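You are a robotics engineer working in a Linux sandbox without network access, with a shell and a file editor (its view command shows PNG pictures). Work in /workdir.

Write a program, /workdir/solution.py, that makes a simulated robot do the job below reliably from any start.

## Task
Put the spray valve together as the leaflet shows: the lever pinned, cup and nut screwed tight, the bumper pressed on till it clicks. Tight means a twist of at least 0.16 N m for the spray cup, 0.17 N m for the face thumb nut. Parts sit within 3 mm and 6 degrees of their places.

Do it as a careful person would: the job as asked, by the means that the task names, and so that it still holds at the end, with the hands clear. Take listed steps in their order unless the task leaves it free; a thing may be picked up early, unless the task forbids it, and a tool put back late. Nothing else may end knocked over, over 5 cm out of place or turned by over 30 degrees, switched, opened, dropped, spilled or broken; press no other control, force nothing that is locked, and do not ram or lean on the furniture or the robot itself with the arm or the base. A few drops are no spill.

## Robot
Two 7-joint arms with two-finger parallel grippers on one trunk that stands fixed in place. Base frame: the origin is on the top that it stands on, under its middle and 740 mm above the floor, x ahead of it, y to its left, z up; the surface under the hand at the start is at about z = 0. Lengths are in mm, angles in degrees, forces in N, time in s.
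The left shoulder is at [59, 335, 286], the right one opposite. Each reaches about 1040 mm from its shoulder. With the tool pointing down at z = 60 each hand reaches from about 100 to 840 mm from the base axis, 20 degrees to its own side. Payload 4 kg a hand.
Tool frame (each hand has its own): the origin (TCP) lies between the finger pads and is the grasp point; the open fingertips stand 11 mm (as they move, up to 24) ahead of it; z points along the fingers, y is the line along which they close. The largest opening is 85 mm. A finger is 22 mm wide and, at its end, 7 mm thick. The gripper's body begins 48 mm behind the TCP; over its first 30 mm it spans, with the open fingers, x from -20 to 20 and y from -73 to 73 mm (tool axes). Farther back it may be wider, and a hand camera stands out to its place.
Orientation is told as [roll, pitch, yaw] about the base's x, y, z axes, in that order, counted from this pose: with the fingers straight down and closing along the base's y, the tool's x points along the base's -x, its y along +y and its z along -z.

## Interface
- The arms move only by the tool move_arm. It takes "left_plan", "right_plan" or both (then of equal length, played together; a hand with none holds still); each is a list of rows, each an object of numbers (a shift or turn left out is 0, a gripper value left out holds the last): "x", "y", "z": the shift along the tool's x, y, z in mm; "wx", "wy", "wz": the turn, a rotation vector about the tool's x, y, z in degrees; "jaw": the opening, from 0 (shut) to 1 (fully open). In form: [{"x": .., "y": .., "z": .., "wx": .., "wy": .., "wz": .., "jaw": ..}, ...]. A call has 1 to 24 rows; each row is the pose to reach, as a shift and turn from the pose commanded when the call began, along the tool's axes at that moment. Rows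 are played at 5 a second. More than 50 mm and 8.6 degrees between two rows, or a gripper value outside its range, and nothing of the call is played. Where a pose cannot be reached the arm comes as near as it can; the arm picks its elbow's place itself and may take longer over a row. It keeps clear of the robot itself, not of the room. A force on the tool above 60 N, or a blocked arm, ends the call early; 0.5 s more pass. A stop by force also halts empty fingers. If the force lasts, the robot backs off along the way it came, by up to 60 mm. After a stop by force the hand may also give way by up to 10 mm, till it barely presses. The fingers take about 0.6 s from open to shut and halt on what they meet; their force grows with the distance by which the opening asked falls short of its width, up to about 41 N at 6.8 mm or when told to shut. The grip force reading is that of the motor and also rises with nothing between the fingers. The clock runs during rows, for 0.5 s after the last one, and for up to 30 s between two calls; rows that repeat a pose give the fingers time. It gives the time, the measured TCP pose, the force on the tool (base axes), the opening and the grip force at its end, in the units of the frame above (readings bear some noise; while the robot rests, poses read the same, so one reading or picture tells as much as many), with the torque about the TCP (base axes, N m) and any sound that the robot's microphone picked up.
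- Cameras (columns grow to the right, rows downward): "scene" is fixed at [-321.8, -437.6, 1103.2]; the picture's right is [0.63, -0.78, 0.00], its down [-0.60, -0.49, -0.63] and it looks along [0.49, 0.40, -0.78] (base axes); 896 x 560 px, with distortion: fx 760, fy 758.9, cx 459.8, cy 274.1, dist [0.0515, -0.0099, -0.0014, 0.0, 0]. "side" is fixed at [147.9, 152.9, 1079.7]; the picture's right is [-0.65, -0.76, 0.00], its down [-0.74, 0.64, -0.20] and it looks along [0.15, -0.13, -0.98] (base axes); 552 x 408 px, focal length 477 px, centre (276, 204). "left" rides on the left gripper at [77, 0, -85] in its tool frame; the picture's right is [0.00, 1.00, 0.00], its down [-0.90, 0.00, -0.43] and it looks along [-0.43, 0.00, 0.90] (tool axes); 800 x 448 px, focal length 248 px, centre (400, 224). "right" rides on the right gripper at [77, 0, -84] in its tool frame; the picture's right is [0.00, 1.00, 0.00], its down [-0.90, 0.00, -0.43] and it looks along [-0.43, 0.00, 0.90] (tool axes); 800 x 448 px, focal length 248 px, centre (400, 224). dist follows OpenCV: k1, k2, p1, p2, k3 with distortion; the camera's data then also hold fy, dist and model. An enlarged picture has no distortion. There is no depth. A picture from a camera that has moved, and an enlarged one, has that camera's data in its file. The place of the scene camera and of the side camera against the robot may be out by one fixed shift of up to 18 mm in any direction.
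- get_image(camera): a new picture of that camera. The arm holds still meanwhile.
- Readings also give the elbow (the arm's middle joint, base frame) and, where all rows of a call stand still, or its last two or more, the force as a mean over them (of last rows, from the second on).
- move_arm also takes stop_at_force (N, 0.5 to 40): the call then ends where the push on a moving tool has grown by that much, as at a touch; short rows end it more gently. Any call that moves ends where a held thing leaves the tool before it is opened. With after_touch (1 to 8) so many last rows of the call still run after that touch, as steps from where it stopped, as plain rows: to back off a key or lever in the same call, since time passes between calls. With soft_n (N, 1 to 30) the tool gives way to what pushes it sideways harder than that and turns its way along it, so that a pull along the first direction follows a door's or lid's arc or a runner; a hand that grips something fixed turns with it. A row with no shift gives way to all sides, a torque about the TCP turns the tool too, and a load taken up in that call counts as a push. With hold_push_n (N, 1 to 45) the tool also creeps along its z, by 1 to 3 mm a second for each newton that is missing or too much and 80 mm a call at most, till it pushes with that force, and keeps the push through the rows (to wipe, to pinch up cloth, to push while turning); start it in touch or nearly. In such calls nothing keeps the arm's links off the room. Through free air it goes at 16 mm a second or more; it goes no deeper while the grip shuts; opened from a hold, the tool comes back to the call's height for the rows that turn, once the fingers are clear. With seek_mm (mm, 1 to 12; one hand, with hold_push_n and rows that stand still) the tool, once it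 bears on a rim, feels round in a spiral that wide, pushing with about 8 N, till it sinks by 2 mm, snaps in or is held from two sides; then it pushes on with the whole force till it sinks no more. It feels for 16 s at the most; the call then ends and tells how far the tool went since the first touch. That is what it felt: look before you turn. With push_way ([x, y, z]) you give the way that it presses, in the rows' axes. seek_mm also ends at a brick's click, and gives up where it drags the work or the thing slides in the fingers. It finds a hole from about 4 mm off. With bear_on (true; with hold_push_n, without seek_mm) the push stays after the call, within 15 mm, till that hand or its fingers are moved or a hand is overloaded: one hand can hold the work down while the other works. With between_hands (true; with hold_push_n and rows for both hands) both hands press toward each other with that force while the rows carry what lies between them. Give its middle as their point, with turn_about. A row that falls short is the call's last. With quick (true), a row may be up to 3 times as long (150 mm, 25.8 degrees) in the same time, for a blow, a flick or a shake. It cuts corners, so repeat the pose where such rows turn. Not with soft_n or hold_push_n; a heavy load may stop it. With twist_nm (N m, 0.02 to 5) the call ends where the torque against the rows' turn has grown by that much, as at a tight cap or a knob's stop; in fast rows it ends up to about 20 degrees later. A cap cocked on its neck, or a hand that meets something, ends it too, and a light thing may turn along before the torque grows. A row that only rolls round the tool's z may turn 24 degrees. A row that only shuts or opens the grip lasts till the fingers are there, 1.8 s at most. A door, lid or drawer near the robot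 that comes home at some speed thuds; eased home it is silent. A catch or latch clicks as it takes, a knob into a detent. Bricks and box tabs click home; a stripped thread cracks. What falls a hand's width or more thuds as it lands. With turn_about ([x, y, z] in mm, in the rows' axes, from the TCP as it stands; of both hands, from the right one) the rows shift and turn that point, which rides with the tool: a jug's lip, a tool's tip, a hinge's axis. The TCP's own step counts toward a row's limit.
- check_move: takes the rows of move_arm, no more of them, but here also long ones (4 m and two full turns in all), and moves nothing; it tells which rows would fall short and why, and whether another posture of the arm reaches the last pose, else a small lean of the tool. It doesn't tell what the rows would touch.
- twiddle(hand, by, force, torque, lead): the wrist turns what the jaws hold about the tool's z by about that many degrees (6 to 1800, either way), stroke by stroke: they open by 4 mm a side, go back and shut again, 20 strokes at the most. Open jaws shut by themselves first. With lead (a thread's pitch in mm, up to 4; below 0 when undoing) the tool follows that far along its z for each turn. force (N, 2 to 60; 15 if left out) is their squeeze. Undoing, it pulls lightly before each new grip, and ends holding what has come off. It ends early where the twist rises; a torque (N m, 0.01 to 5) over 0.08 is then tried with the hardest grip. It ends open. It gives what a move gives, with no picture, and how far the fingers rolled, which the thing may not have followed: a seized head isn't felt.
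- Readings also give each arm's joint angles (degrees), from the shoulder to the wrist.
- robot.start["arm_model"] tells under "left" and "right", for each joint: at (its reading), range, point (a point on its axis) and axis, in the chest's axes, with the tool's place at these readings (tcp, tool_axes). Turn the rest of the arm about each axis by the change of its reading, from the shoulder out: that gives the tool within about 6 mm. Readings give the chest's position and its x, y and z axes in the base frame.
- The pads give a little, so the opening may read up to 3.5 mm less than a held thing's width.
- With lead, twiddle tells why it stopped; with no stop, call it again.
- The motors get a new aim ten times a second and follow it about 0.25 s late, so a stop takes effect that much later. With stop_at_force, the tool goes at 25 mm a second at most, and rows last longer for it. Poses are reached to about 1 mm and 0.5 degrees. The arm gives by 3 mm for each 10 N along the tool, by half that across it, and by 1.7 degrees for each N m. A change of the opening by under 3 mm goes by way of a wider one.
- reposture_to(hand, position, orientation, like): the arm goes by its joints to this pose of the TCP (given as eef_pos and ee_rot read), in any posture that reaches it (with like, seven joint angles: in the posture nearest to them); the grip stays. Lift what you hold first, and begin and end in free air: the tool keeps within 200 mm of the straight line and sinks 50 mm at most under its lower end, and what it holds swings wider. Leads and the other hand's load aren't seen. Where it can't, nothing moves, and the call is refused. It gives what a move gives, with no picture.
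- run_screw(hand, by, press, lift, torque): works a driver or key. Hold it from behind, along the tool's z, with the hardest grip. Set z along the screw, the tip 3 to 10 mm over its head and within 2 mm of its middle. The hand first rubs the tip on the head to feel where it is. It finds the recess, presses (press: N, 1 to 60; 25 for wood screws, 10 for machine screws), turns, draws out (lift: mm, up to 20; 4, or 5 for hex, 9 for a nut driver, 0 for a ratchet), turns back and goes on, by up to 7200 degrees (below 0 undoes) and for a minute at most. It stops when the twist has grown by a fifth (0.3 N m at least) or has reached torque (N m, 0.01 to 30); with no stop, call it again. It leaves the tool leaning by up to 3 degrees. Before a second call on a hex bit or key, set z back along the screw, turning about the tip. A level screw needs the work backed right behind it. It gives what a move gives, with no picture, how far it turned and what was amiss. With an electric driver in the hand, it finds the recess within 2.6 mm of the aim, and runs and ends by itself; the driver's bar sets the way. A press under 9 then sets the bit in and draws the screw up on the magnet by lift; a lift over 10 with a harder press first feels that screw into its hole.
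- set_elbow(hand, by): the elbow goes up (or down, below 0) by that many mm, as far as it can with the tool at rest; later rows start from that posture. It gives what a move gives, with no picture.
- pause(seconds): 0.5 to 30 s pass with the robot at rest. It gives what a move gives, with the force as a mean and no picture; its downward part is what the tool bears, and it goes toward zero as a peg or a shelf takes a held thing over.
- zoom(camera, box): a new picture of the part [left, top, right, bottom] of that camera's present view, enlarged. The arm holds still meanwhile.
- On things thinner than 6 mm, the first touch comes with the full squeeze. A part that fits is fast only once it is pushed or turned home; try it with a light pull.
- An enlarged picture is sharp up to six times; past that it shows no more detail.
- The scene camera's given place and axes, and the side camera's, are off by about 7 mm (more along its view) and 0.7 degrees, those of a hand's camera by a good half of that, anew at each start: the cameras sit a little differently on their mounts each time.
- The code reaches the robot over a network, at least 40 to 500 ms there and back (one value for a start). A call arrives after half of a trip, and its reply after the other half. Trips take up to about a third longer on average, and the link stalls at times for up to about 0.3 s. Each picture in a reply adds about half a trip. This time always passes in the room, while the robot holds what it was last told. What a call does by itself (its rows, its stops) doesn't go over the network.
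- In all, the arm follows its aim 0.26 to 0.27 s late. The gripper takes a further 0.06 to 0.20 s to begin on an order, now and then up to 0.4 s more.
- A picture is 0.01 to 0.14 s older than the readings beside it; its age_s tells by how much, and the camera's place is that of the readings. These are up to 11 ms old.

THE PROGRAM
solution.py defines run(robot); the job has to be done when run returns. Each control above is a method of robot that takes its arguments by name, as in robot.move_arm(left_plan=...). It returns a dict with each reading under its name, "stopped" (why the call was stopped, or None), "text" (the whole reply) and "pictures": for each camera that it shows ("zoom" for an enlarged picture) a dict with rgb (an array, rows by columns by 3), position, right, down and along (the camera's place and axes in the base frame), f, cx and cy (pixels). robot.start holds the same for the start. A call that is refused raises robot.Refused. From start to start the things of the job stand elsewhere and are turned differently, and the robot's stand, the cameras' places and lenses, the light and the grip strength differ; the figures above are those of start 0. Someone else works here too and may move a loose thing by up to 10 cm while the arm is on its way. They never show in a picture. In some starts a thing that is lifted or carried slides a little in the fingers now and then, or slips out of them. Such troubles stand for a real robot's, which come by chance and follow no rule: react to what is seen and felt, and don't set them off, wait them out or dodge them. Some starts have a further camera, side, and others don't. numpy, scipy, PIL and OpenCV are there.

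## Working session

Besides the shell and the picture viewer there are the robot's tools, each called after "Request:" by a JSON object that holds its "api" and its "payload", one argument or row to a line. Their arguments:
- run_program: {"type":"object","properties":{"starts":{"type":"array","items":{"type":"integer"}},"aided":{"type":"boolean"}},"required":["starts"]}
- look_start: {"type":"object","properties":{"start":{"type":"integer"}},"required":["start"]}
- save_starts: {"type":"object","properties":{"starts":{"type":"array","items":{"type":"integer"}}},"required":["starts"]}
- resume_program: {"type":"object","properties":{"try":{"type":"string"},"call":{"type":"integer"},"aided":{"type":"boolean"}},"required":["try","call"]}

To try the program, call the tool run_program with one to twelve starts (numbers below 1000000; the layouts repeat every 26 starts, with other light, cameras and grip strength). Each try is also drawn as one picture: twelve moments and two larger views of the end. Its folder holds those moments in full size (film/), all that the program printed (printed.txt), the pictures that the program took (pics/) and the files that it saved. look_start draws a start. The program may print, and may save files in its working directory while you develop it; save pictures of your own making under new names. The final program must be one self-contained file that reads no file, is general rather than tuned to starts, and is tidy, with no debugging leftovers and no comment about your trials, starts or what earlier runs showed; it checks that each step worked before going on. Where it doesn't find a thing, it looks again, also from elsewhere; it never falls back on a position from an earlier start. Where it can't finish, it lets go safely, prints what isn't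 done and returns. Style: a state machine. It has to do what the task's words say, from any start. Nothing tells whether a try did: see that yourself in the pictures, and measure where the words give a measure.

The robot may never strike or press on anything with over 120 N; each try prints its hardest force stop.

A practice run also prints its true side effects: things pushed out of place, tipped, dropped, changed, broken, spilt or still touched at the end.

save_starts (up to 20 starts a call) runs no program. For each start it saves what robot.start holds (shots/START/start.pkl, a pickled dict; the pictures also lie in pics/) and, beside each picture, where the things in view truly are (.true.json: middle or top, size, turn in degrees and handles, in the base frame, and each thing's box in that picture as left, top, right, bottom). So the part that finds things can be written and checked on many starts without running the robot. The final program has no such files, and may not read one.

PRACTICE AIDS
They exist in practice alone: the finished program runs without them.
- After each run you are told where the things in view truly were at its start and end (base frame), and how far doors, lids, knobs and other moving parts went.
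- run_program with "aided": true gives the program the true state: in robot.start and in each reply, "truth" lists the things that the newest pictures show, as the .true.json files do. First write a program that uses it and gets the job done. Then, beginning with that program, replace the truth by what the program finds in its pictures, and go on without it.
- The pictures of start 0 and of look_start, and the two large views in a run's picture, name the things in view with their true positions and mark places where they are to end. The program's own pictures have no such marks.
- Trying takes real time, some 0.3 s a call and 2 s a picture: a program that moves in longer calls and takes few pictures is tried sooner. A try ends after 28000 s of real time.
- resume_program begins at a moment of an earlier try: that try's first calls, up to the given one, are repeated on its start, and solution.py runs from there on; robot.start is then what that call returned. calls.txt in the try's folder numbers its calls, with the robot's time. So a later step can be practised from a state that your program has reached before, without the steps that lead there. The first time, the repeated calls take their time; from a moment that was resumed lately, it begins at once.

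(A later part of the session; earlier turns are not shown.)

```bash
cd /workdir && cat tmp/t3.py; echo ------; cat tmp/t4.py; echo -----; sed -n 95,175p src/l_fetching.py; sed -n 175,250p src/k_bench.py
```

```text
exec(open('ld.py').read())
d='/workdir/runs/063_start70'
ims=[]
for n in (110,117,119,133,139,142,160,166,169,187,193,196):
    im=cv2.imread(pic_of(d,n)); cv2.putText(im,'#%d'%n,(10,50),0,1.5,(0,0,255),3); ims.append(im)
sheet(ims,3,520)
------
exec(open('ld.py').read())
d='/workdir/runs/063_start70'
body=shift(340,77,0)
cor=[mount_error(loadview(pic_of(d,n)))[0] for n in (1,2)]
def V(n,c,opening):
    v=loadview(pic_of(d,n)); v.pose=v.given@c; v.tool=v.given@inverse(MOUNT); v.opening=opening; return v
def side(n):
    v=loadview(pic_of(d,n)); return v
ims=[]
for n,kind in [(117,'t'),(119,'t'),(130,'o'),(133,'h'),(139,'t'),(142,'t'),(153,'o'),(156,'h'),(158,'h'),(160,'h'),(166,'t'),(169,'t'),(182,'o'),(185,'h'),(187,'h'),(193,'t'),(196,'t'),(206,'o'),(209,'h'),(211,'h'),(213,'h'),(220,'t'),(223,'t'),(236,'o'),(239,'h'),(241,'h'),(243,'h'),(249,'t'),(252,'t')]:
    out=[]
    c=cor[0] if n<120 else cor[1]
    v=V(n,c,{'t':12,'o':14,'h':6.3}[kind])
    f=Sighting(FOOT,body,[v],[4,4,0,0,0,2],scenery=[(BODY.shape,body)])
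    r=Sighting(RING,body@HOMES[RING]@shift(z=1.0*(kind=='h')),[v],[8,8,0,0,0,0],scenery=[(BODY.shape,body)])
    r0=Sighting(RING,body@HOMES[RING],[v],[8,8,0,0,0,0],scenery=[(BODY.shape,body)])
    print(n,kind,'tool',v.tool[:3,3],'foot',(f.pose-body)[:2,3],'%.2f'%f.merit,'ring',(r.pose-body)[:2,3],'%.2f'%r.merit,'err',(f.pose-r.pose)[:2,3],'flat',(f.pose-r0.pose)[:2,3],'%.2f'%r0.merit)
    if n in (153,160,182,187): ims.append(overlay(RING.shape,r.pose,v,[(BODY.shape,body)],img=overlay(FOOT.shape,f.pose,v,[(BODY.shape,body)],col=(255,0,0))))
sheet(ims,2,800)
-----
                    best = Plan(cost + reaches[reach], hand, place, grip, opening)
        return best

    def choose_grip(self, part, grips, use, least_room, hands):
        if part not in self.bench.places:
            raise Trouble("the %s has not been found" % part.name)
        plan = self.plan(part, self.bench.places[part], grips, use, least_room, hands)
        if plan.hand is None:
            raise NoGrip("no grip suits the %s as it lies" % part.name)
        return plan

    def take(self, part, use, hands, grips=working_grips):
        """Shut one of the hands on a part."""
        use = use and remembered(use)
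        _, hand, place, grip, opening = self.choose_grip(part, grips, use, -1.5, hands)
        hand.other.make_way()
        above = hover(part, place, place @ grip)
        self.tried.append((hand, place @ grip))
        views = hand.look_twice(carry(place, part.skin), hand.aside(above), above, opening)
        self.tried.pop()
        self.bench.sight_loose(part, views)
        _, hand, place, grip, opening = self.choose_grip(part, grips, use, 0.0, [hand])
        tool, above = place @ grip, hover(part, place, place @ grip)
        self.tried.append((hand, tool))
        hand.travel(above, opening)
        hand.way_out = [above]
        hand.approach(raised(tool, 8.0), 5.0, 4.0)
        hand.trim(raised(tool, 8.0), Z, 0.6)
        # For a shallow hold the fingers go down till they touch.
        depth = part.high[2] - carry(grip, [tip(part, -11.0), tip(part, 11.0)])[:, 2].min()
        shallow = part in (RING, STRAINER) and depth < 4.0
        touched = hand.slide(((tool - hand.pose)[2, 3] - 3.0 * shallow) * Z, 1.5, stop_at_force=4.0 - shallow)["stopped"]
        if (hand.pose - tool)[2, 3] > 2.5:
            raise Trouble("the fingers have met something at the %s" % part.name)
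        lying = self.bench.places[part]
        self.bench.sight(part, lying, [hand.look(carry(lying, part.skin))], [1.5, 1.5, 0, 0, 0, 0], least=0.1)
        if not (touched or shallow):
            hand.trim(tool, within=0.7)
        hand.grip(part, shift(*(inverse(hand.pose) @ tool)[:3, 3] * [1, 0, 1]) @ inverse(grip))
        self.tried.pop()
        self.bench.forget(part)
        return hand

    def lift(self, part, use, hands, grips=working_grips):
        hand = self.take(part, use, hands, grips)
        hand.withdraw()
        return hand

    def fetch(self, part, hands):
        """The hand that then holds the part for fitting; where no grip will do at once, the part is first moved to a better place."""
        fitting = self.fitting(part, hands)
        for hand in self.hands:
            if hand.part is part and fitting(hand, inverse(hand.held))[1]:
                return hand
            if hand.part is part or hand.part and hand in hands:
                self.put_down(hand, self.setting(hand.part, hands if hand.part is part else self.hands))
        for _ in range(2):
            try:
                return self.lift(part, fitting, hands)
            except NoGrip:
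                self.set_aside(part, hands)
        return self.lift(part, fitting, hands)

    def set_aside(self, part, users):
        setting = self.setting(part, users)
        self.put_down(self.lift(part, setting, [hand for hand in self.hands if not hand.part], moving_grips), setting)

    def plain_way_down(self, hand):
        """A way to set down what a hand holds just as it hangs under the upright tool."""
        part, grip = hand.part, inverse(hand.held)
        rest, solids = part.resting(-grip[:3, 2]), self.room.solids() + hand.other.solids(parked=True)
        rest = raised(rest, max(4.0 - carry(rest @ grip, tip(part))[2], 0.0))
        ways = [[hover(part, place, place @ grip), place @ grip] for places in self.bench.free_places(part, rest) for place in places]
        return cheapest((hand.cost(way, WIDTHS[part] + 14.0, solids), way) for way in ways)[1]

    def put_down(self, hand, setting):
        """Lower what the hand holds till the table bears it, and let go."""
        part, way = hand.part, setting(hand, inverse(hand.held))[1] or self.plain_way_down(hand)
        if way is None:
            raise Trouble("there is no place to set the %s down" % part.name)
        hand.other.make_way()
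                yield [T for T in places if clearance(carry(T, part.skin), solids) > 12.0]

    # -- close up

    def sight(self, part, T, views, spans, frame=None, scenery=(), least=DOUBTFUL):
        sighting = Sighting(part, T, views, spans, frame, scenery)
        if sighting.merit < least:
            raise Trouble("the %s is not seen where it should be" % part.name)
        return sighting.pose

    def sight_loose(self, part, views):
        """Set right the place of a part that lies about; one that has fallen may lean or be reversed."""
        def attempt(T, lean=0.0):
            swivel = part.has_yaw(T) * np.clip(400.0 / part.radius, 6.0, 10.0)
            pitch = max(lean, 6.0 * (part.round_about is X and part.foot(T) < 7.0))
            frame = shift(*part.centre(T)) @ turn(Z, bearing(T[:3, 0]))
            return Sighting(part, T, views, [6, 6, 4 * (part is not BODY), lean, pitch, swivel], frame, scenery)

        T, scenery = self.places[part], self.scenery(part)
        best, floor = attempt(T), shift(*part.centre(T)[:2], self.level(part, T[:3, 3]))
        if part.round_about is Z and T[2, 2] < 0.9:
            self.fallen.add(part)
            upright = attempt(floor @ part.rests[0])
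            best = upright if upright.merit > 0.9 * best.merit else best
        if part is LEVER and best.merit < 0.45:
            tumbled = [attempt(attempt(floor @ turn(Z, bearing(T[:3, 0])) @ rest).pose, 6.0) for rest in part.rests]
            best = max([best, *tumbled], key=lambda sighting: sighting.merit)
        if part is not BODY and (part in self.fallen or best.merit < SURE):
            for start in [best.pose, T] + [part.reversed(T)] * (part is NUT):
                leaning = attempt(start, 10.0)
                best = leaning if leaning.merit > 1.2 * best.merit else best
        if part.round_about is Z and best.merit < SURE:
            starts = [floor @ part.resting(heading(way) * slope + Z) for slope in (0.4, 1.1) for way in range(0, 360, 45)]
            leaning = attempt(max((attempt(start, 12.0) for start in starts), key=lambda sighting: sighting.merit).pose, 6.0)
            best = leaning if leaning.merit > 1.4 * best.merit else best
        if best.merit < (0.25 if part is BODY else DOUBTFUL):
            self.mistakes.append((part, part.centre(T)))
            raise Trouble("the %s is not seen where it should be" % part.name)
        T, level = best.pose, self.level(part, best.pose[:3, 3])
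        if 0.1 < abs(part.foot(T) - level) < 3.7:
            T = Sighting(part, raised(T, level - part.foot(T)), views, [1.5, 1.5, 0, 0, 0, 2.0 * part.has_yaw(T)], scenery=scenery).pose
        self.note(part, self.right_way_up(part, T, views))

    def right_way_up(self, part, T, views):
        return part.reversed(T) if part in MARKS and part in self.fallen and seems_reversed(part, T, views) else T

    def sight_valve(self, views):
        """Set the body's place right by the look of its head, or of the cup once that is on it."""
        top, body = CUP if CUP in self.fitted else HEAD, raised(self.body, -self.body[2, 3])
        T = body @ self.fitted.get(top, np.eye(4))
        seen = self.sight(top, T, views, [4, 4, 1.5 * (len(views) > 1), 0, 0, 3.0 * (top is HEAD)], shift(*body[:3, 3] + 160.0 * Z),
                          self.scenery(BODY if top is HEAD else top), 0.22)
        body = seen @ inverse(T) @ body
        self.note(BODY, raised(body, np.clip(body[2, 3], -1.5, 1.5) - body[2, 3]))

    def sight_held(self, hand, views):
        """Set right how the part lies in the fingers, in which it may have slid or turned."""
        part, T = hand.part, hand.pose @ hand.held
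        frame, scenery = hand.pose @ shift(*tip(part) - 5.0 * Z), self.scenery(part)
        swing_span = min(2.0, 90.0 / part.radius)
        best = Sighting(part, T, views, [*[0.6 * len(views)] * 3, 1.0, swing_span, 1.0], frame, scenery)
        for pitches, gain in (((0.0,), 1.1), ((-10.0, 10.0, -22.0, 22.0), 1.15)):
            for pitch in pitches:
                wide = Sighting(part, about(frame, turn(Y, pitch)) @ T, views, [5, 1, 5, 2, 6, 2], frame, scenery)
                best = wide if wide.merit > gain * best.merit else best
            if best.merit > SURE:
                break
        if best.merit < DOUBTFUL:
            raise Trouble("the %s is not seen in the fingers" % part.name)
        taken_upright = hand.held[2, 2] < -0.95
        hand.held = inverse(hand.pose) @ (best.pose if taken_upright else self.right_way_up(part, best.pose, views))
```

```bash
cd /workdir && cat src/g_fitting.py; sed -n 40,80p src/h_parts.py; cat runs/063_start70/printed.txt
```

```text
# ----------------------------------------------------------------- fitting

class Edges:
    """The edges of a picture at about one scale (in pixels)."""
    BINS = 8

    def __init__(self, rgb, blur):
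        lab = cv2.cvtColor(rgb.astype(np.float32) / 255.0, cv2.COLOR_RGB2Lab)
        lab[..., 0] *= 70.0 / max(float(np.percentile(lab[::4, ::4, 0], 90)), 35.0)
        smooth = cv2.GaussianBlur(lab, (0, 0), blur)
        gain = 2.5 * np.hypot(blur, 1.0) / 8.0
        self.slopes = [cv2.Sobel(smooth, cv2.CV_32F, *order, scale=gain) for order in ((1, 0), (0, 1))]

    @staticmethod
    def merit(contrast):
        return contrast ** 2 / (contrast ** 2 + 5.0 ** 2) * (0.7 + 0.3 * np.minimum(contrast / 30.0, 1.0))

    def across(self, pixels, normals, reach):
        """For each pixel, the offsets of the edges that cross its normal and their merits."""
        offsets = np.arange(-reach - 1, reach + 2, dtype=float)
        places = pixels[:, None] + offsets[:, None] * normals[:, None]
        du, dv = (sample(slope, places) for slope in self.slopes)
        nu, nv = normals[:, None, :1], normals[:, None, 1:]
        strength, sideways = np.linalg.norm(du * nu + dv * nv, axis=2), np.linalg.norm(dv * nu - du * nv, axis=2)
        low, middle, high = strength[:, :-2], strength[:, 1:-1], strength[:, 2:]
        peak = (middle >= low) & (middle > high) & (middle > 1.5 * sideways[:, 1:-1])
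        fine = 0.5 * (high - low) / np.maximum(2 * middle - low - high, 1e-6)
        return offsets[1:-1] + np.clip(fine, -0.5, 0.5), self.merit(middle) * peak

    def nearness(self, spread):
        """For each direction of a normal, a map that is high near edges of that direction."""
        du, dv = self.slopes
        uu, uv, vv = (du * du).sum(2), (du * dv).sum(2), (dv * dv).sum(2)
        angle = 0.5 * np.arctan2(2 * uv, uu - vv)
        strength = np.sqrt(0.5 * (uu + vv + np.hypot(2 * uv, uu - vv)))
        u, v = np.meshgrid(*(np.arange(n, dtype=np.float32) for n in strength.shape[::-1]))
        beside = [cv2.remap(strength, u + s * np.cos(angle), v + s * np.sin(angle), cv2.INTER_LINEAR) for s in (-1, 1)]
        ridge = self.merit(strength) * (strength >= np.maximum(*beside))
        size = 2 * int(round(spread / 2)) + 1
        maps = []
        for k in range(self.BINS):
            fitting = ridge * (np.abs(np.cos(angle - np.pi * k / self.BINS)) > np.cos(np.radians(20.0)))
            grown = cv2.dilate(fitting.astype(np.float32), cv2.getStructuringElement(cv2.MORPH_ELLIPSE, (size, size)))
            maps.append(cv2.GaussianBlur(grown, (0, 0), 0.3 * spread + 0.3))
        return np.array(maps)


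def nudged(T, frame, amounts):
    """T shifted (first three amounts) and turned (last three) in the axes of frame, about its origin."""
    return frame @ placed(turn(amounts[3:]), amounts[:3]) @ inverse(frame) @ T


def scale_at(view, point):
    """Pixels for each mm at a point."""
    return view.focal[0] / max((point - view.eye) @ view.pose[:3, 2], 20.0)


def normals_of(view, points, directions):
    pixels = view.project(points)
    along = view.project(points + 0.05 * directions) - pixels
    return pixels, unit(along)[:, ::-1] * [1, -1]


def pixel_rates(view, points, frame):
    """How the points' pixels move with each of the six amounts of nudged()."""
    pixels = view.project(points)
    return np.stack([(view.project(carry(nudged(np.eye(4), frame, 0.05 * e), points)) - pixels) / 0.05
                     for e in np.eye(6)], -1)


class Fit:
    """A shape laid onto some views. spans: how far it may be off, in the six amounts of nudged()."""

    def __init__(self, shape, T, views, spans, frame=None, scenery=(), grain=0.25):
        self.shape, self.views, self.scenery = shape, views, scenery
        self.start, self.frame = T, T if frame is None else frame
        self.spans, self.spread = np.array(spans, float), 1.5
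        self.size = max(np.ptp(piece.outline, axis=0).max() for piece in shape)
        self.scales = [scale_at(view, self.frame[:3, 3]) for view in views]
        self.grains = [max(grain * scale, 1.0) for scale in self.scales]
        self.edges = [Edges(view.rgb, np.clip(0.4 * g, 0.8, 2.5)) for view, g in zip(views, self.grains)]
        tries = [self.refine(amounts) for amounts in self.search()]
        self.support, amounts = max(tries, key=lambda t: t[0] - 0.02 * self.strain(t[1]))
        self.pose = nudged(T, self.frame, amounts)

    def strain(self, amounts):
        return np.sum((amounts / np.maximum(self.spans, 1e-6)) ** 2, -1)

    def contours(self, T, coarse=1.0):
        return [contour(self.shape, T, view, coarse * max(self.size / 60.0, 3.0 / scale),
                        [*self.scenery, *fingers_in(view)]) for view, scale in zip(self.views, self.scales)]

    def search(self):
        """The few most promising amounts within the spans."""
        looks = []
        for view, (points, directions, weights) in zip(self.views, self.contours(self.start, 1.6)):
            points = carry(self.start, points)
            pixels, normals = normals_of(view, points, directions @ self.start[:3, :3].T)
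            bins = np.round(np.arctan2(normals[:, 1], normals[:, 0]) / np.pi * Edges.BINS).astype(int) % Edges.BINS
            looks.append((pixels, pixel_rates(view, points, self.frame), bins, weights))
        rates = np.vstack([look[1].reshape(-1, 6) / g for look, g in zip(looks, self.grains)])
        if len(rates) < 16:
            return [np.zeros(6)]
        _, sizes, modes = np.linalg.svd(rates * self.spans / np.sqrt(len(rates) / 2), full_matrices=False)
        while np.prod(2 * np.floor(1.1 * sizes / self.spread) + 1) > 5000:
            self.spread *= 1.15
        axes = [self.spread / size * np.arange(-n, n + 1) for size, n in zip(sizes + 1e-9, np.floor(1.1 * sizes / self.spread))]
        grid = np.stack(np.meshgrid(*axes, indexing="ij"), -1)
        amounts = grid.reshape(-1, 6) @ modes * self.spans
        scores, total = np.zeros(len(amounts)), sum(look[3].sum() for look in looks)
        for view, edges, g, (pixels, rates, bins, weights) in zip(self.views, self.edges, self.grains, looks):
            maps = edges.nearness(self.spread * g)
            places = np.clip(pixels + np.tensordot(amounts, rates, (1, 2)) + 0.5, 0, view.size - 1).astype(int)
            scores += maps[bins, places[..., 1], places[..., 0]] @ weights / total
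        scores = (scores - 0.02 * self.strain(amounts)).reshape(grid.shape[:-1])
        peaks = np.flatnonzero(scores == ndimage.maximum_filter(scores, 3, mode="nearest"))
        return amounts[peaks[np.argsort(-scores.ravel()[peaks])[:3]]]

    def refine(self, amounts):
        """Pull the contour onto the nearest edges; gives the support and the amounts."""
        for stage, slack in enumerate(np.geomspace(self.spread, 0.8, 4)):
            T = nudged(self.start, self.frame, amounts)
            if stage in (0, 2):
                contours = self.contours(T)
            rows = []
            for view, edges, g, (points, directions, weight) in zip(self.views, self.edges, self.grains, contours):
                points = carry(T, points)
                pixels, normals = normals_of(view, points, directions @ T[:3, :3].T)
                offset, merit = edges.across(pixels, normals, int(3 * slack * max(self.grains)) + 1)
                rows.append((np.einsum("nk,nkj->nj", normals, pixel_rates(view, points, self.frame)) / g, offset / g, merit, weight))
            rates, offsets, merits, weights = map(np.concatenate, zip(*rows))
            if len(rates) < 8:
                return 0.0, amounts
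            step, each = np.zeros(6), np.arange(len(rates))
            for _ in range(5):
                pulls = merits * np.exp(-0.5 * ((offsets - (rates @ step)[:, None]) / slack) ** 2)
                best = pulls.argmax(1)
                pull = pulls[each, best] * weights * (40.0 / weights.sum() / slack ** 2)
                stiffness = 1.0 / np.maximum(self.spans, 1e-6) ** 2
                step = np.linalg.solve(rates.T @ (rates * pull[:, None]) + np.diag(stiffness),
                                       rates.T @ (pull * offsets[each, best]) - stiffness * amounts)
            amounts = amounts + step
        return float(np.average(pulls[each, best], weights=weights)), amounts


def fingers(tool, opening):
    """A hand's fingers, as scenery."""
    return [(FINGER, tool @ turn(Z, side) @ shift(0.0, opening / 2, tip_reach(opening))) for side in (0.0, 180.0)]


def fingers_in(view):
    return [] if view.opening is None else fingers(view.tool, view.opening)


FINGER = [Prism([(-0.3, 0.5), (9, 0.5), (9, -5), (14, -9), (16, -30), (36, -50), (36, -75), (-0.3, -75)], -11.8, 11.8, ALONG_X)]

GRIPPER_EDGES = np.array([
    [11.0, -49.2, -1.7, 11.0, -49.21, -25.62], [10.83, -44.19, 5.36, 10.85, -44.22, -25.6],
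    [9.23, -50.43, 10.12, 9.45, -44.44, 9.76], [-11.0, -42.65, 6.01, -11.0, -42.65, -25.57],
    [-11.97, -45.77, -25.56, -12.07, -42.95, -25.45], [9.89, -14.81, -48.14, 9.91, -7.7, -48.14],
    [9.88, -7.02, -48.37, 9.96, -0.67, -50.12], [6.8, -56.2, -11.12, 6.64, -56.34, -22.52],
    [6.84, -48.5, -26.16, 6.61, -44.7, -25.97], [6.73, -54.3, 4.66, 6.41, -56.4, 0.46]])


def mount_error(view):
    """How a hand's camera sits on its mount, from a view of its own open gripper; with the fit's support."""
    gripper = [Wire([GRIPPER_EDGES, GRIPPER_EDGES * [1, -1, 1, 1, -1, 1]])]
    view.pose, view.opening, tool = view.given, None, view.given @ inverse(MOUNT)
    frame = placed(view.given, tool[:3, 3])
    rough = max((Fit(gripper, nudged(tool, frame, np.array([0, 0, depth, 0, 0, 0.0])), [view], [6, 10, 3, 0.3, 0.3, 0.3],
                     frame, grain=0.5) for depth in range(-15, 16, 5)), key=lambda fit: fit.support)
    fine = Fit(gripper, rough.pose, [view], [1.5, 1.5, 3, 1, 1, 1], frame, grain=0.15)
    return inverse(view.given) @ tool @ inverse(fine.pose) @ view.given, fine.support
        if self.round_about is Z:
            return [post(T, outline[:, 0].max(), outline[:, 2].min(), outline[:, 2].max()) for outline in self.outlines]
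        return [block(T, outline.min(0), outline.max(0)) for outline in self.outlines]


def bar(a, b, width, height, weight=1.0):
    a, b = np.array(a), np.array(b)
    aside = unit(b - a)[::-1] * [-1, 1] * width / 2
    return Prism([a - aside, b - aside, b + aside, a + aside], -height / 2, height / 2, weight=weight)


def sheet_lines(*lines):
    return Wire([carry(shift(z=5.0) @ turn(Y, 30.0), [(0, a, b), (0, c, d)]) for a, b, c, d in lines])


HINGE, BORE = np.array([38.0, 0.0, 158.0]), np.array([26.0, 0.0, 130.6])
PLATE_TOP, SPIGOT_TOP = 18.5, 179.8
LEVER_EYE = shift(52.4, 9.2)
UPRIGHT, UPSIDE_DOWN, LYING = np.eye(4), turn(Y, 180.0), turn(Y, 90.0)

LEAFLET = Part("leaflet", [sheet_lines(
    (-210, -1, 210, -1), (-200, 5, 200, 5), (-200, 94, 200, 94), *((y, 5, y, 94) for y in (-200, -41, 120, 200)),
    (-163, 10, -77, 10), (-163, 81, -77, 81), (-163, 10, -163, 81), (-77, 10, -77, 81))], levels=(4.0,), yaws=(-12.0, 12.0))
LEAFLET.hulls = [np.array([(x, y, z) for x, z in ((0, 0), (155, 270)) for y in (-210, 210)])]
TRAY = Part("tray", [painted("grey", brick([-170, -130, 0], [170, 130, 13]))], levels=(0.0,), yaws=(-90.0, 90.0))
BODY = Part("valve body", [
    brick([-74.1, -59.3, 0], [74.1, 59.3, PLATE_TOP]),
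    painted("black", Lathe([(0, 28, 0), (14.8, 28, 0.3), (14.8, 115, 0), (0, 115, 0)])),
    brick([-14.5, -14.5, 115], [1, 14.5, 147], weight=0.2), brick([-14.5, -14.5, 147], [14.5, 14.5, 156.5], weight=0.2),
    Lathe([(9, 156, 0), (13.4, 156, 0), (13.4, 168, 0.5), (9, 168, 0)], weight=0.5),
    painted("brass", Lathe([(7.1, 166, 0), (10.9, 166, 0), (10.9, 168, 1), (10.9, 179.3, 1.5), (7.1, 179.7, 1.5)], weight=1.5)),
    Lathe([(7.2, 2, 0), (14.9, 2, 0), (14.9, 25.3, 1), (7.2, 25.7, 1)], shift(z=BORE[2]) @ ALONG_X),
    *(tube(3.8, 7.7, y, y + 3.6, shift(*HINGE) @ ALONG_Y) for y in (-12.3, 8.7)),
    *(brick([14, y, 151.8], [32, y + 3.6, 164.2], weight=0.6) for y in (-12.3, 8.7))], levels=(0.0,))
RING = Part("hold-open ring", [Hoop(38.9, 2.5)], round_about=Z, levels=(0.0, 12.0))
CARTRIDGE = Part("valve cartridge", [
    Lathe([(0, -18, 0), (3.8, -18, 0.5), (4.5, -17.3, 0), (4.5, -12, 0), (0, -12, 0)], ALONG_X, 0.6),
    painted("brass", Prism(polygon(6, 18.0), -12, -4, ALONG_X @ turn(Z, 30.0))),
    painted("brass", Lathe([(0, -4, 0), (6.9, -4, 0.5), (6.9, 7.8, 0.7), (6.9, 9.7, 0.7), (6.9, 17, 0), (5.9, 18, 1),
                            (0, 18, 0)], ALONG_X))], round_about=X, levels=(0.0, 10.0))
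PIN = Part("pivot pin", [
In centre_ring: the ring lay 2.7 mm off
In centre_ring: the ring lay 2.4 mm off
In centre_ring: the ring lay 3.9 mm off
In centre_ring: the ring lay 5.0 mm off
In centre_ring: the ring lay 2.6 mm off
In centre_ring: the ring lay 2.2 mm off
In drop_in: the mesh strainer is not seen where it should be
In check_seat: the face gasket does not sit in its place
The spray valve is put together.
```

```bash
cd /workdir/tmp && cat ld.py; time python t4.py; sed -n 100,260p ../runs/063_start70/calls.txt | cut -c1-170
```

```text
import sys; sys.path.insert(0,'/workdir/tools')
from L import *
import re
np.set_printoptions(suppress=True,precision=1,linewidth=200)
ALL={p.name:p for p in (LEAFLET,TRAY,BODY,HEAD,FOOT,*LOOSE)}
def load(run,call):
    d=sorted(glob.glob('/workdir/runs/%s*'%run))[0]
    s=pickle.load(open(d+'/state_%d.pkl'%call,'rb'))
    rb=Fake(); rb.start={**pickle.load(open('/workdir/shots/0/start.pkl','rb')),**s['start']}
    for l in open(d+'/log.txt' if os.path.exists(d+'/log.txt') else d+'/printed.txt'):
        m=re.match(r'#(\d+) \w+ ([lr])\d* .*p=(\[.*?\]) r=(\[.*?\]).* w=([\d.]+) q=(\[.*?\])',l)
        if m and int(m[1])<=call:
            h={'l':'left','r':'right'}[m[2]]
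            rb.start.update({h+'_eef_pos':eval(m[3]),h+'_ee_rot':eval(m[4]),h+'_gripper_width':float(m[5]),h+'_joint angles':eval(m[6])})
    job=Job(rb); hand={h.side:h for h in job.hands}
    job.worker, job.holder = hand[s["worker"]], hand.get(s["holder"])
    job.todo = [ALL[n] for n in s["todo"]] if "todo" in s else [p for p in job.todo[:-1] if p.name not in s["done"]] + [RING]
    job.bench.cradles, job.bench.fallen = {ALL[n]: v for n, v in s.get("cradles", {}).items()}, {ALL.get(n) for n in s.get("fallen", [])}
    for h,row in zip(job.hands,s['hands']):
        h.correction,h.bias,h.aim,name,h.held,h.width,h.way_out=row; h.part=ALL.get(name)
    b=job.bench
    b.fixtures=[(ALL[n],T) for n,T in s['fixtures']]
    b.places,b.fitted=({ALL[n]:T for n,T in s[k].items()} for k in ('places','fitted'))
    job.room.things=s['things']
    return job
def sights(run):
    d=sorted(glob.glob('/workdir/runs/%s*'%run))[0]; out=[]
    with open(d+'/sights.pkl','rb') as f:
        while True:
            try: out.append(dict(pickle.load(f),dir=d))
            except EOFError: return out
def pic_of(d,n):
    calls=[int(l.split()[0]) for l in open(d+'/calls.txt') if l.split()[-1:]==['zoom']]
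    pics=sorted(glob.glob(d+'/pics/*_zoom.png'),key=lambda f:int(os.path.basename(f).split('_')[0]))
    return pics[calls.index(n)-len(calls)]
def views_of(s):
    vs=[]
    for n,side,P,opening in s['views']:
        v=loadview(pic_of(s['dir'],n)); assert norm(v.eye-P[:3,3])<15; v.pose=P; v.opening=opening; v.number=n; vs.append(v)
    return vs
def scenery_of(s): return [(ALL[n].shape if n in ALL else FINGER,U) for n,U in s['scenery']]
def sight_at(run,n,k=0): return [s for s in sights(run) if s['views'][-1][0]==n][k]
117 t tool [338.9  74.2 273.4] foot [ 0.5 -0.6] 0.48 ring [-1.4  1.4] 0.64 err [ 1.9 -2. ] flat [ 1.9 -2. ] 0.64
119 t tool [338.5  74.5 275. ] foot [0.3 0.8] 0.74 ring [-2.   1.9] 0.72 err [ 2.2 -1.1] flat [ 2.2 -1.1] 0.72
130 o tool [298.7  68.6  39.5] foot [-2.1 -0.1] 0.55 ring [-2.7 -0.2] 0.42 err [0.6 0.1] flat [0.6 0.1] 0.42
133 h tool [298.7  68.6  39.4] foot [-2.2 -0.1] 0.29 ring [-2.6 -3.6] 0.28 err [0.4 3.5] flat [-1.8  2.8] 0.34
139 t tool [338.4  74.7 274. ] foot [-1.6  1.7] 0.49 ring [-1.9  1.3] 0.52 err [0.3 0.4] flat [0.3 0.4] 0.52
142 t tool [338.9  74.  274.7] foot [-0.1 -1.4] 0.58 ring [ 0.3 -3.5] 0.52 err [-0.3  2. ] flat [-0.3  2. ] 0.52
153 o tool [298.8  64.4  39.5] foot [-2.2  0.1] 0.46 ring [-2.2 -3.2] 0.42 err [-0.1  3.3] flat [-0.1  3.3] 0.42
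156 h tool [298.3  64.5  39.8] foot [-2.3 -0.2] 0.34 ring [-1.3 -5.9] 0.28 err [-1.   5.7] flat [-1.8  5.3] 0.34
158 h tool [296.3  67.7  40.9] foot [-2.1 -0. ] 0.32 ring [-4.4 -2.3] 0.32 err [2.2 2.3] flat [-0.1  1. ] 0.31
160 h tool [296.7  66.4  40.8] foot [-2.1 -0.2] 0.32 ring [-4.  -3.6] 0.30 err [1.9 3.3] flat [-0.3  2.2] 0.30
166 t tool [338.5  74.  274.1] foot [-1.5  1.6] 0.49 ring [-3.3  0.6] 0.53 err [1.8 1. ] flat [1.8 1. ] 0.53
169 t tool [338.5  74.  274.7] foot [-0.2 -1.5] 0.58 ring [-1.5 -4.1] 0.53 err [1.3 2.6] flat [1.3 2.6] 0.53
182 o tool [295.7  65.   39.2] foot [-1.9  0.4] 0.46 ring [-1.6 -1.3] 0.38 err [-0.3  1.7] flat [-0.3  1.7] 0.38
185 h tool [295.6  65.1  39.2] foot [ 3.9 -0.1] 0.33 ring [-3.8 -6.7] 0.30 err [7.7 6.7] flat [6.9 5.7] 0.33
187 h tool [296.   66.3  39.3] foot [ 3.9 -0.4] 0.33 ring [-4.8 -5.5] 0.31 err [8.7 5.1] flat [6.5 4.1] 0.31
193 t tool [338.5  74.8 273.9] foot [-1.6  1.7] 0.49 ring [-3.9 -0.3] 0.53 err [2.3 2. ] flat [2.3 2. ] 0.53
196 t tool [338.4  73.8 274.4] foot [-0.  -1.5] 0.58 ring [-1.8 -5.2] 0.53 err [1.8 3.7] flat [1.8 3.7] 0.53
206 o tool [296.6  64.6  39.5] foot [-2.1  0.3] 0.43 ring [-2.1 -2.3] 0.40 err [0.1 2.6] flat [0.1 2.6] 0.40
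209 h tool [296.9  63.7  40.1] foot [-2.1 -0. ] 0.39 ring [-3.  -7.9] 0.27 err [0.9 7.9] flat [-0.5  7.7] 0.31
211 h tool [297.7  70.5  40.9] foot [-2.5 -0.3] 0.34 ring [-0.8 -0.8] 0.36 err [-1.7  0.5] flat [-4.7  2.6] 0.34
213 h tool [297.8  70.3  39.6] foot [-2.3 -0.4] 0.33 ring [-2.  -2.5] 0.29 err [-0.4  2.2] flat [0.4 2.1] 0.32
220 t tool [338.5  74.4 273.7] foot [-1.5  1.8] 0.49 ring [-2.1  1.5] 0.53 err [0.6 0.3] flat [0.6 0.3] 0.53
223 t tool [338.6  74.3 274.2] foot [-0.2 -1.6] 0.58 ring [-0.2 -3.6] 0.53 err [-0.  2.] flat [-0.  2.] 0.53
236 o tool [298.2  65.4  39.4] foot [-2.1 -0.2] 0.47 ring [-2.4 -3.5] 0.41 err [0.3 3.3] flat [0.3 3.3] 0.41
239 h tool [298.3  65.3  39.4] foot [-2.2 -0.3] 0.33 ring [ -2.1 -10.8] 0.30 err [-0.1 10.5] flat [-0.9  9.6] 0.29
241 h tool [297.3  73.2  40.3] foot [-2.4 -0.3] 0.35 ring [-2.1 -1.8] 0.31 err [-0.2  1.6] flat [-3.2  3.2] 0.32
243 h tool [298.5  73.5  40.2] foot [-2.4 -0.4] 0.35 ring [-1.1 -1.6] 0.31 err [-1.3  1.2] flat [-1.8  0.2] 0.29
249 t tool [338.7  74.1 274. ] foot [-1.5  1.7] 0.49 ring [-2.3  2.3] 0.52 err [ 0.8 -0.6] flat [ 0.8 -0.6] 0.52
252 t tool [338.8  74.1 274.5] foot [ 0.1 -1.5] 0.58 ring [-0.1 -2.6] 0.52 err [0.2 1. ] flat [0.2 1. ] 0.52
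100 167.2 s move_arm
101 168.1 s move_arm
102 169.0 s move_arm
103 169.8 s move_arm
104 171.0 s move_arm
105 171.9 s move_arm
106 172.0 s zoom
107 173.4 s move_arm
108 173.5 s zoom
109 174.6 s move_arm
110 174.8 s zoom
111 175.9 s move_arm
112 177.2 s move_arm
113 178.8 s move_arm
114 183.0 s move_arm
115 185.6 s reposture_to
116 186.8 s reposture_to
117 186.9 s zoom
118 194.3 s reposture_to
119 194.4 s zoom
120 197.9 s reposture_to
121 207.6 s reposture_to
122 209.0 s move_arm
123 209.1 s zoom
124 210.7 s reposture_to
125 210.8 s zoom
126 212.9 s reposture_to
127 214.4 s move_arm
128 215.3 s move_arm
129 217.6 s move_arm
130 217.7 s zoom
131 218.9 s move_arm
132 219.8 s move_arm
133 219.9 s zoom
134 221.7 s move_arm
135 223.3 s move_arm
136 225.8 s move_arm
137 229.6 s reposture_to
138 231.4 s reposture_to
139 231.5 s zoom
140 233.1 s reposture_to
141 239.1 s reposture_to
142 239.3 s zoom
143 246.5 s reposture_to
144 250.1 s reposture_to
145 251.4 s move_arm
146 251.6 s zoom
147 253.2 s reposture_to
148 253.3 s zoom
149 255.3 s reposture_to
150 256.7 s move_arm
151 257.6 s move_arm
152 259.9 s move_arm
153 260.0 s zoom
154 261.4 s move_arm
155 262.3 s move_arm
156 262.4 s zoom
157 263.8 s move_arm
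158 263.9 s zoom
159 265.1 s move_arm
160 265.2 s zoom
161 266.7 s move_arm
162 268.4 s move_arm
163 270.8 s move_arm
164 274.6 s reposture_to
165 276.4 s reposture_to
166 276.6 s zoom
167 278.2 s reposture_to
168 284.2 s reposture_to
169 284.3 s zoom
170 291.5 s reposture_to
171 295.0 s reposture_to
172 296.4 s move_arm
173 296.5 s zoom
174 298.1 s reposture_to
175 298.3 s zoom
176 300.2 s reposture_to
177 301.6 s move_arm
178 302.5 s move_arm
179 303.4 s move_arm
180 304.2 s move_arm
181 306.5 s move_arm
182 306.6 s zoom
183 308.0 s move_arm
184 308.9 s move_arm
185 309.0 s zoom
186 310.1 s move_arm
187 310.3 s zoom
188 312.1 s move_arm
189 313.7 s move_arm
190 316.2 s move_arm
191 320.0 s reposture_to
192 321.9 s reposture_to
193 322.0 s zoom
194 328.5 s reposture_to
195 329.6 s reposture_to
196 329.7 s zoom
197 337.0 s reposture_to
198 340.5 s reposture_to
199 342.0 s move_arm
200 342.1 s zoom
201 343.8 s reposture_to
202 343.9 s zoom
203 345.9 s reposture_to
204 347.3 s move_arm
205 349.8 s move_arm
206 349.9 s zoom
207 355.8 s move_arm
208 356.7 s move_arm
209 356.8 s zoom
210 358.4 s move_arm
211 358.5 s zoom
212 359.7 s move_arm
213 359.8 s zoom
214 360.9 s move_arm
215 362.2 s move_arm
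216 363.9 s move_arm
217 366.3 s move_arm
218 370.1 s reposture_to
219 371.9 s reposture_to
220 372.0 s zoom
221 373.6 s reposture_to
222 380.1 s reposture_to
223 380.2 s zoom
224 388.2 s reposture_to
225 391.7 s reposture_to
226 393.1 s move_arm
227 393.2 s zoom
228 394.8 s reposture_to
229 395.0 s zoom
230 397.0 s reposture_to
231 398.4 s move_arm
232 399.3 s move_arm
233 400.2 s move_arm
234 401.1 s move_arm
235 403.3 s move_arm
236 403.4 s zoom
237 404.6 s move_arm
238 405.5 s move_arm
239 405.6 s zoom
240 407.2 s move_arm
241 407.3 s zoom
242 408.5 s move_arm
243 408.6 s zoom
244 410.1 s move_arm
245 411.8 s move_arm
246 414.2 s move_arm
247 418.1 s reposture_to
248 420.5 s reposture_to
249 420.6 s zoom
250 422.2 s reposture_to
251 428.2 s reposture_to
252 428.4 s zoom
253 435.8 s reposture_to
254 439.3 s reposture_to
255 440.8 s move_arm
256 440.9 s zoom
257 442.5 s reposture_to
258 442.6 s zoom
259 444.8 s reposture_to
260 446.2 s move_arm
real	0m14.267s
user	0m22.074s
sys	0m1.041s
```

```bash
cd /workdir && cat src/e_hand.py
```

```text
# ------------------------------------------------------------------- hands

GIVE = 0.3  # mm by which the arm yields for each N


class Trouble(Exception):
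    """A step did not go as planned."""


class NoWay(Trouble):
    """A hand cannot get to a pose."""


class Misfit(Trouble):
    """A part is seen to sit badly."""


class Link:
    """The line to the robot; it keeps the newest readings."""

    def __init__(self, robot):
        self.robot = robot
        self.readings, self.sounds = dict(robot.start), []

    def call(self, name, **arguments):
        reply = getattr(self.robot, name)(**arguments)
        self.readings.update(reply)
        self.sounds += [word.strip(",;.") for line in reply["text"].splitlines() if line.startswith("heard") for word in line.split()[1:]]
        return reply


class Hand:
    def __init__(self, link, room, side):
        self.link, self.room, self.side = link, room, side
        self.other = None
        self.part, self.held, self.width = None, np.eye(4), 0.0
        self.way_out, self.trail = [], collections.deque(maxlen=4)
        start = link.robot.start
        self.linkage = Linkage(start["arm_model"][side], np.array(start["chest position"]), side)
        self.correction = np.eye(4)
        self.bias = np.zeros(3)
        self.aim = self.reading
        self.note_bias(View(start["pictures"][side]))
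        self.park = placed(pointing(0.0), self.linkage.shoulder + [300.0, 160.0 * self.linkage.out, 90.0])

    def read(self, name):
        return self.link.readings[self.side + "_" + name]

    @property
    def reading(self):
        return from_reading(self.read("eef_pos"), self.read("ee_rot"))

    @property
    def pose(self):
        return shift(*self.bias) @ self.reading

    @property
    def joints(self):
        return np.array(self.read("joint angles"), float)

    @property
    def opening(self):
        return float(self.read("gripper_width"))

    @property
    def load(self):
        """Points on what the hand holds, in the tool frame."""
        return carry(self.held, self.part.skin[::5]) if self.part else np.zeros((0, 3))

    def grip(self, part, held):
        """Shut the fingers on a part; held: its pose in the tool frame."""
        opening = self.opening
        self.set_fingers(WIDTHS[part] - 10.0)
        if abs(self.opening - width_of(part, held)) > 3.5:
            self.set_fingers(opening)
            raise Trouble("the fingers did not get hold of the %s" % part.name)
        self.part, self.held, self.width = part, held, self.opening

    def check_hold(self, reply):
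        for hand in (self.other, self):
            told = hand is self and "left the tool" in (reply["stopped"] or "")
            if hand.part and (told or hand.opening < hand.width - 4.0):
                name, hand.part = hand.part.name, None
                raise Trouble("the %s has left the fingers" % name)

    def note_bias(self, view):
        """A picture tells the tool's place more exactly than the pose reading does."""
        bias = (view.given @ inverse(MOUNT))[:3, 3] - self.reading[:3, 3]
        if norm(bias) < 2.5:
            self.bias = bias

    # -- moving

    def rows(self, poses, opening=None):
        rows, last = [], np.zeros(3)
        for T in poses:
            step = inverse(self.aim) @ shift(*-self.bias) @ T
            vector = turn_vector(step)
            last = min((vector + 360.0 * k * unit(vector) for k in (-1, 0, 1)), key=lambda v: norm(v - last))
            row = dict(zip(("x", "y", "z", "wx", "wy", "wz"), map(float, [*step[:3, 3], *last])))
            if opening is not None:
                row["jaw"] = float(np.clip(opening / FULL_OPENING, 0.0, 1.0))
            rows.append(row)
        return rows

    @property
    def goal(self):
        """The pose that the hand was last told to take."""
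        return shift(*self.bias) @ self.aim

    def play(self, poses, opening=None, **options):
        """Go through the poses; the reply of the last call, which may have been stopped."""
        for first in range(0, len(poses), 24):
            batch = poses[first:first + 24]
            reply = self.link.call("move_arm", **{self.side + "_plan": self.rows(batch, opening)}, **options)
            self.aim = shift(*-self.bias) @ batch[-1]
            distance, angle = apart(self.aim, self.reading)
            ended = reply["stopped"] or distance > 12.0 or angle > 5.0
            force = np.array(self.read("contact_force"))
            if ended or opening is None and distance > 2.5 and norm(force) < 2.5:
                self.aim = self.reading
            elif "hold_push_n" in options:
                way = self.reading[:3, :3] @ options.get("push_way", Z)
                self.aim = shift(*-GIVE * way * (force @ way)) @ self.reading
            self.check_hold(reply)
            if ended:
                break
        return reply

    def line(self, T, step=45.0, opening=None, **options):
        return self.play(blend(self.goal, T, step, min(8.0, step)), opening, **options)

    def slide(self, vector, step=45.0, opening=None, **options):
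        return self.line(shift(*vector) @ self.goal, step, opening, **options)

    def set_fingers(self, opening, rows=1):
        return self.play([self.goal] * rows, opening)

    def approach(self, T, step=12.0, force=6.0):
        """Go straight to T, which should be free of all touch."""
        if self.line(T, step, stop_at_force=force)["stopped"] or apart(self.pose, T)[0] > 5.0:
            raise Trouble("the %s hand met something on its way" % self.side)

    def trim(self, T, across=np.zeros(3), within=0.35):
        """Take out what is left of the error at T, all of it or that across a direction."""
        for _ in range(3):
            error = T[:3, 3] - self.pose[:3, 3]
            error -= across * (error @ across)
            if norm(error) <= within:
                break
            self.slide(0.8 * error)

    def press(self, way, force, **options):
        """Creep along a way (in the base frame) until the tool pushes with that force."""
        return self.play([self.goal] * 5, hold_push_n=force, push_way=[float(v) for v in way @ self.goal[:3, :3]], **options)

    def feed(self, way, length, slack, asides):
        """Slide on, giving way at each touch; where the load sticks, try again a little aside. Whether it got far enough."""
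        start, origin, gone, asides = self.goal, self.pose, 0.0, list(asides)
        while True:
            self.slide((length - gone) * way, 1.0, stop_at_force=3.0)
            before, gone = gone, (self.pose - origin)[:3, 3] @ way
            if gone > length - slack:
                return True
            if gone < before + 1.0:
                self.slide(-gone * way, 6.0, stop_at_force=6.0)
                if not asides:
                    return False
                aside = shift(*asides.pop(0))
                self.line(aside @ start, 3.0)
                self.trim(aside @ origin, way, 0.3)
                gone = (self.pose - origin)[:3, 3] @ way

    def release(self, opening):
        self.part = None
        self.set_fingers(opening, 2)

    def withdraw(self):
        """Leave the work by the way that was noted for it; a part that holds the hand back is let go."""
        while self.way_out:
            if self.line(self.way_out[0], 20.0, stop_at_force=8.0)["stopped"] and self.part:
                name = self.part.name
                self.release(self.opening + 8.0)
                raise Trouble("the %s does not come free" % name)
            self.way_out.pop(0)

    def work(self, name, **arguments):
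        """A control that moves the hand by itself."""
        reply = self.link.call(name, hand=self.side, **arguments)
        self.aim = self.reading
        self.check_hold(reply)
        return reply

    def solids(self, parked=False):
        """This arm and hand, as an obstacle to the other."""
        T, joints = (self.park, self.linkage.solve(self.park, [15.0])[0]) if parked else (self.pose, self.joints)
        return [*(ball(centre, 62.0) for centre in self.linkage.balls(joints)), post(T, 55, -350, -165),
                block(T, [-55, -60, -170], [97, 60, -80]), block(T, [-20, -75, -80], [20, 75, -15]),
                block(T, [-11, -self.opening / 2 - 14, -15], [11, self.opening / 2 + 14, 24]),
                *(self.part.solids(T @ self.held) if self.part else ())]

    def room_along(self, poses, joints, skin, solids):
        """How much room the hand and the arm have at each of some poses."""
        arm = clearance(np.array([self.linkage.balls(q)[3:] for q in joints]), solids, 80.0) - 50.0
        return np.minimum(clearance(np.array([carry(T, skin) for T in poses]), solids), arm)

    def halts(self, T, joints):
        """Places to halt at near a pose: drawn back, raised, upright high above it, or folded up to get past the mast."""
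        halts = []
        for back, up in ((50, 0), (110, 0), (0, 70), (40, 130), (0, max(300.0 - T[2, 3], 40.0)), (90, 220)):
            P = raised(T @ shift(z=-back), up)
            near = self.linkage.posture(P, joints)
            if near is not None and self.linkage.margin(near) > 1.5:
                halts.append((P, near))
        away = (T[:3, 3] - self.linkage.shoulder) * [1, 1, 0]
        for reach, height, swivel in ((np.clip(norm(away), 300.0, 560.0), 320.0, 15.0), (330.0, 420.0, 15.0), (170.0, 460.0, 0.0)):
            spot = self.linkage.shoulder * [1, 1, 0] + reach * unit(away) + height * Z
            near = self.linkage.solve(placed(DOWN, spot), [swivel])[0]
            near[6] = np.clip(joints[6], -160.0, 160.0)
            halts.append((placed(self.linkage.forward(near)[0], spot), near))
        return halts

    def route(self, T, barred, least, growth):
        """The quickest way to T as a list of halts (pose and joints), or None; the room asked for grows away from its ends."""
        goal = self.linkage.posture(T, self.joints)
        if goal is None:
            return None
        skin = np.vstack([hand_skin(self.opening)[::3], self.load])
        solids = self.room.solids() + self.other.solids()
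        stops = [(self.pose, self.joints), (T, goal)]
        ends = list(zip([self.pose, T], np.minimum(self.room_along(*zip(*stops), skin, solids), least)))
        stops += self.halts(*stops[0]) + self.halts(*stops[1])
        stops += [(self.linkage.forward(self.linkage.rest)[0], self.linkage.rest), *self.trail]

        def toll(start, end):
            """What a leg costs beyond its length: a wide one has to be driven in parts."""
            poses, joints = self.linkage.sweep(*start, *end)
            wanted = [min(28.0, *(room + growth * np.dot(apart(P, E), [1, 2]) for E, room in ends)) - 2.0 for P in poses]
            if np.any(self.room_along(poses, joints, skin, solids) < wanted):
                return np.inf
            places = np.array([P[:3, 3] for P in poses])
            bulge = np.linalg.norm(places - np.linspace(places[0], places[-1], len(poses)), axis=1).max()
            return bulge * (bulge > 170.0) + 200.0 * (places[:, 2].min() < places[[0, -1], 2].min() - 40.0)

        postures = np.array([joints for _, joints in stops])
        lengths = np.abs(postures[:, None] - postures).max(2) + 22.0
        for start, end in barred:
            lengths[np.ix_(np.abs(postures - start).max(1) < 6.0, np.abs(postures - end).max(1) < 1.0)] = np.inf
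        tried = set()
        while True:
            before = csgraph.dijkstra(lengths, indices=0, return_predecessors=True)[1]
            if before[1] < 0:
                return None
            path = [1]
            while path[0] != 0:
                path.insert(0, before[path[0]])
            for leg in zip(path, path[1:]):
                extra = 0.0 if leg in tried else toll(stops[leg[0]], stops[leg[1]])
                tried |= {leg, leg[::-1]}
                if extra:
                    lengths[leg, leg[::-1]] += extra
                    break
            else:
                return [stops[i] for i in path[1:]]

    def drive(self, T, joints, halvings=2):
        """Go to T by the joints, in halves if the robot finds the move too wide; False if it will not."""
        position, orientation = to_reading(shift(*-self.bias) @ T)
        try:
            self.work("reposture_to", position=position, orientation=orientation, like=[float(q) for q in joints])
        except self.link.robot.Refused:
            halts = list(zip(*self.linkage.sweep(self.pose, self.joints, T, joints)))
            return halvings > 0 and all(self.drive(*halt, halvings - 1) for halt in (halts[len(halts) // 2], (T, joints)))
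        distance, angle = apart(self.pose, T)
        if distance > 8.0 or angle > 4.0:
            raise Trouble("the %s arm was stopped on its way" % self.side)
        self.aim = shift(*-self.bias) @ T
        return True

    def travel(self, T, opening=None):
        """Go to T by a way that keeps clear of the room and of the other arm."""
        barred = []
        while len(barred) < 5:
            halts = [] if max(apart(self.pose, T)) < 2.0 else self.route(T, barred, 28.0, 0.15) or self.route(T, barred, 7.0, 0.05)
            if halts is None:
                break
            for halt in halts:
                self.trail.append((self.pose, self.joints))
                if not self.drive(*halt):
                    barred.append((self.joints, halt[1]))
                    break
            else:
                if opening is not None and abs(opening - self.opening) > 1.5:
                    self.set_fingers(opening)
                return
        raise NoWay("the %s hand finds no way to its goal" % self.side)

    def make_way(self):
        if apart(self.pose, self.park)[0] > 20.0:
            self.travel(self.park)

    def cost(self, poses, opening, solids, room=8.0, fingers=False):
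        """The effort of going through some poses; infinite if the arm cannot, or if it or the hand has too little room."""
        postures = [self.linkage.posture(poses[0], self.joints)]
        for T in poses[1:]:
            if postures[-1] is not None:
                postures.append(self.linkage.posture(T, postures[-1]))
        if postures[-1] is None or np.abs(np.diff(postures, axis=0)).max(initial=0.0) > 100.0:
            return np.inf
        margin = self.linkage.margin(np.array(postures)).min()
        skin = hand_skin(opening)
        if margin < 2.0 or self.room_along(poses, postures, skin[fingers | (skin[:, 2] < -30.0)], solids).min() < room:
            return np.inf
        return 0.15 * np.abs(postures[0] - self.joints).max() + 0.15 * max(0.0, 22.0 - margin) ** 2

    # -- looking

    def aside(self, T):
        """A pose near T from which the camera sees the same things at another angle."""
        solids = self.room.solids() + self.other.solids()
        for rise, way in itertools.product((35.0, 90.0), (180.0, 120.0, -120.0, 70.0, -70.0)):
            P = shift(*65.0 * heading(bearing(T[:3, 0]) + way) + rise * Z) @ T
            if self.cost([P], FULL_OPENING, solids, 15.0, fingers=True) < np.inf:
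                return P
        return raised(T, 70.0)

    def watch(self, points, scenery):
        """Go to where the camera sees some points from the side, at a wide angle to the other hand's; whether it got there."""
        target, solids = points.mean(0), self.room.solids() + self.other.solids()
        other_sight = unit((self.other.pose @ MOUNT)[:3, 3] - target)

        def cost(T):
            eye = (T @ MOUNT)[:3, 3]
            effort = self.cost([T], self.opening, solids, 28.0, fingers=True)
            return effort + 150.0 * hidden(points, eye, scenery).mean() + 120.0 * max(unit(eye - target) @ other_sight, 0.0) ** 2

        poses = [shift(*target) @ pointing(camera) @ turn(X, -22.0 * side) @ shift(-10.0, -140.0 * side, -105.0)
                 for camera in range(0, 360, 20) for side in (1, -1)]
        for effort, k in sorted((cost(T), k) for k, T in enumerate(poses))[:3]:
            try:
                if effort < np.inf:
                    self.travel(poses[k])
                    return True
            except NoWay:
                continue
        return False

    def zoom(self, box):
        """An enlarged picture of this hand's camera, taken at rest; a whole one without a box."""
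        for _ in range(4):
            before = self.reading
            if box is None:
                picture = self.link.call("get_image", camera=self.side)["pictures"][self.side]
            else:
                picture = self.link.call("zoom", camera=self.side, box=[int(round(v)) for v in box])["pictures"]["zoom"]
            if np.dot(apart(before, self.reading), [1.0, 2.0]) < 0.6:
                break
        view = View(picture, self.correction)
        self.note_bias(view)
        view.hand, view.tool, view.opening = self, view.given @ inverse(MOUNT), self.opening
        return view

    def look(self, points, margin=6.0):
        """A picture enlarged to hold some points and a margin round them."""
        c = carry(inverse(self.pose @ MOUNT @ self.correction), points)
        depths, middle = np.maximum(c[:, 2:], 20.0), np.array([WIDTH, HEIGHT]) / 2
        low, high = (FOCAL * (c[:, :2] - margin) / depths).min(0), (FOCAL * (c[:, :2] + margin) / depths).max(0)
        half = middle * np.clip(((high - low) / 2 / middle).max(), 1 / 6, 1.0)
        centre = np.clip(middle + (low + high) / 2, half, 2 * middle - half)
        return self.zoom([*(centre - half), *(centre + half)])

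    def look_twice(self, points, first, second, opening=None):
        """Pictures of some points from two poses."""
        views = []
        for T in (first, second):
            self.travel(T, opening)
            views.append(self.look(points, 10.0))
        return views

    def overlook(self):
        """A fine view of all that lies under the hand."""
        return mosaic(self.zoom(None), [self.zoom([u, v, u + 240, v + 135]) for u in (160, 400) for v in (0, 130)])
```

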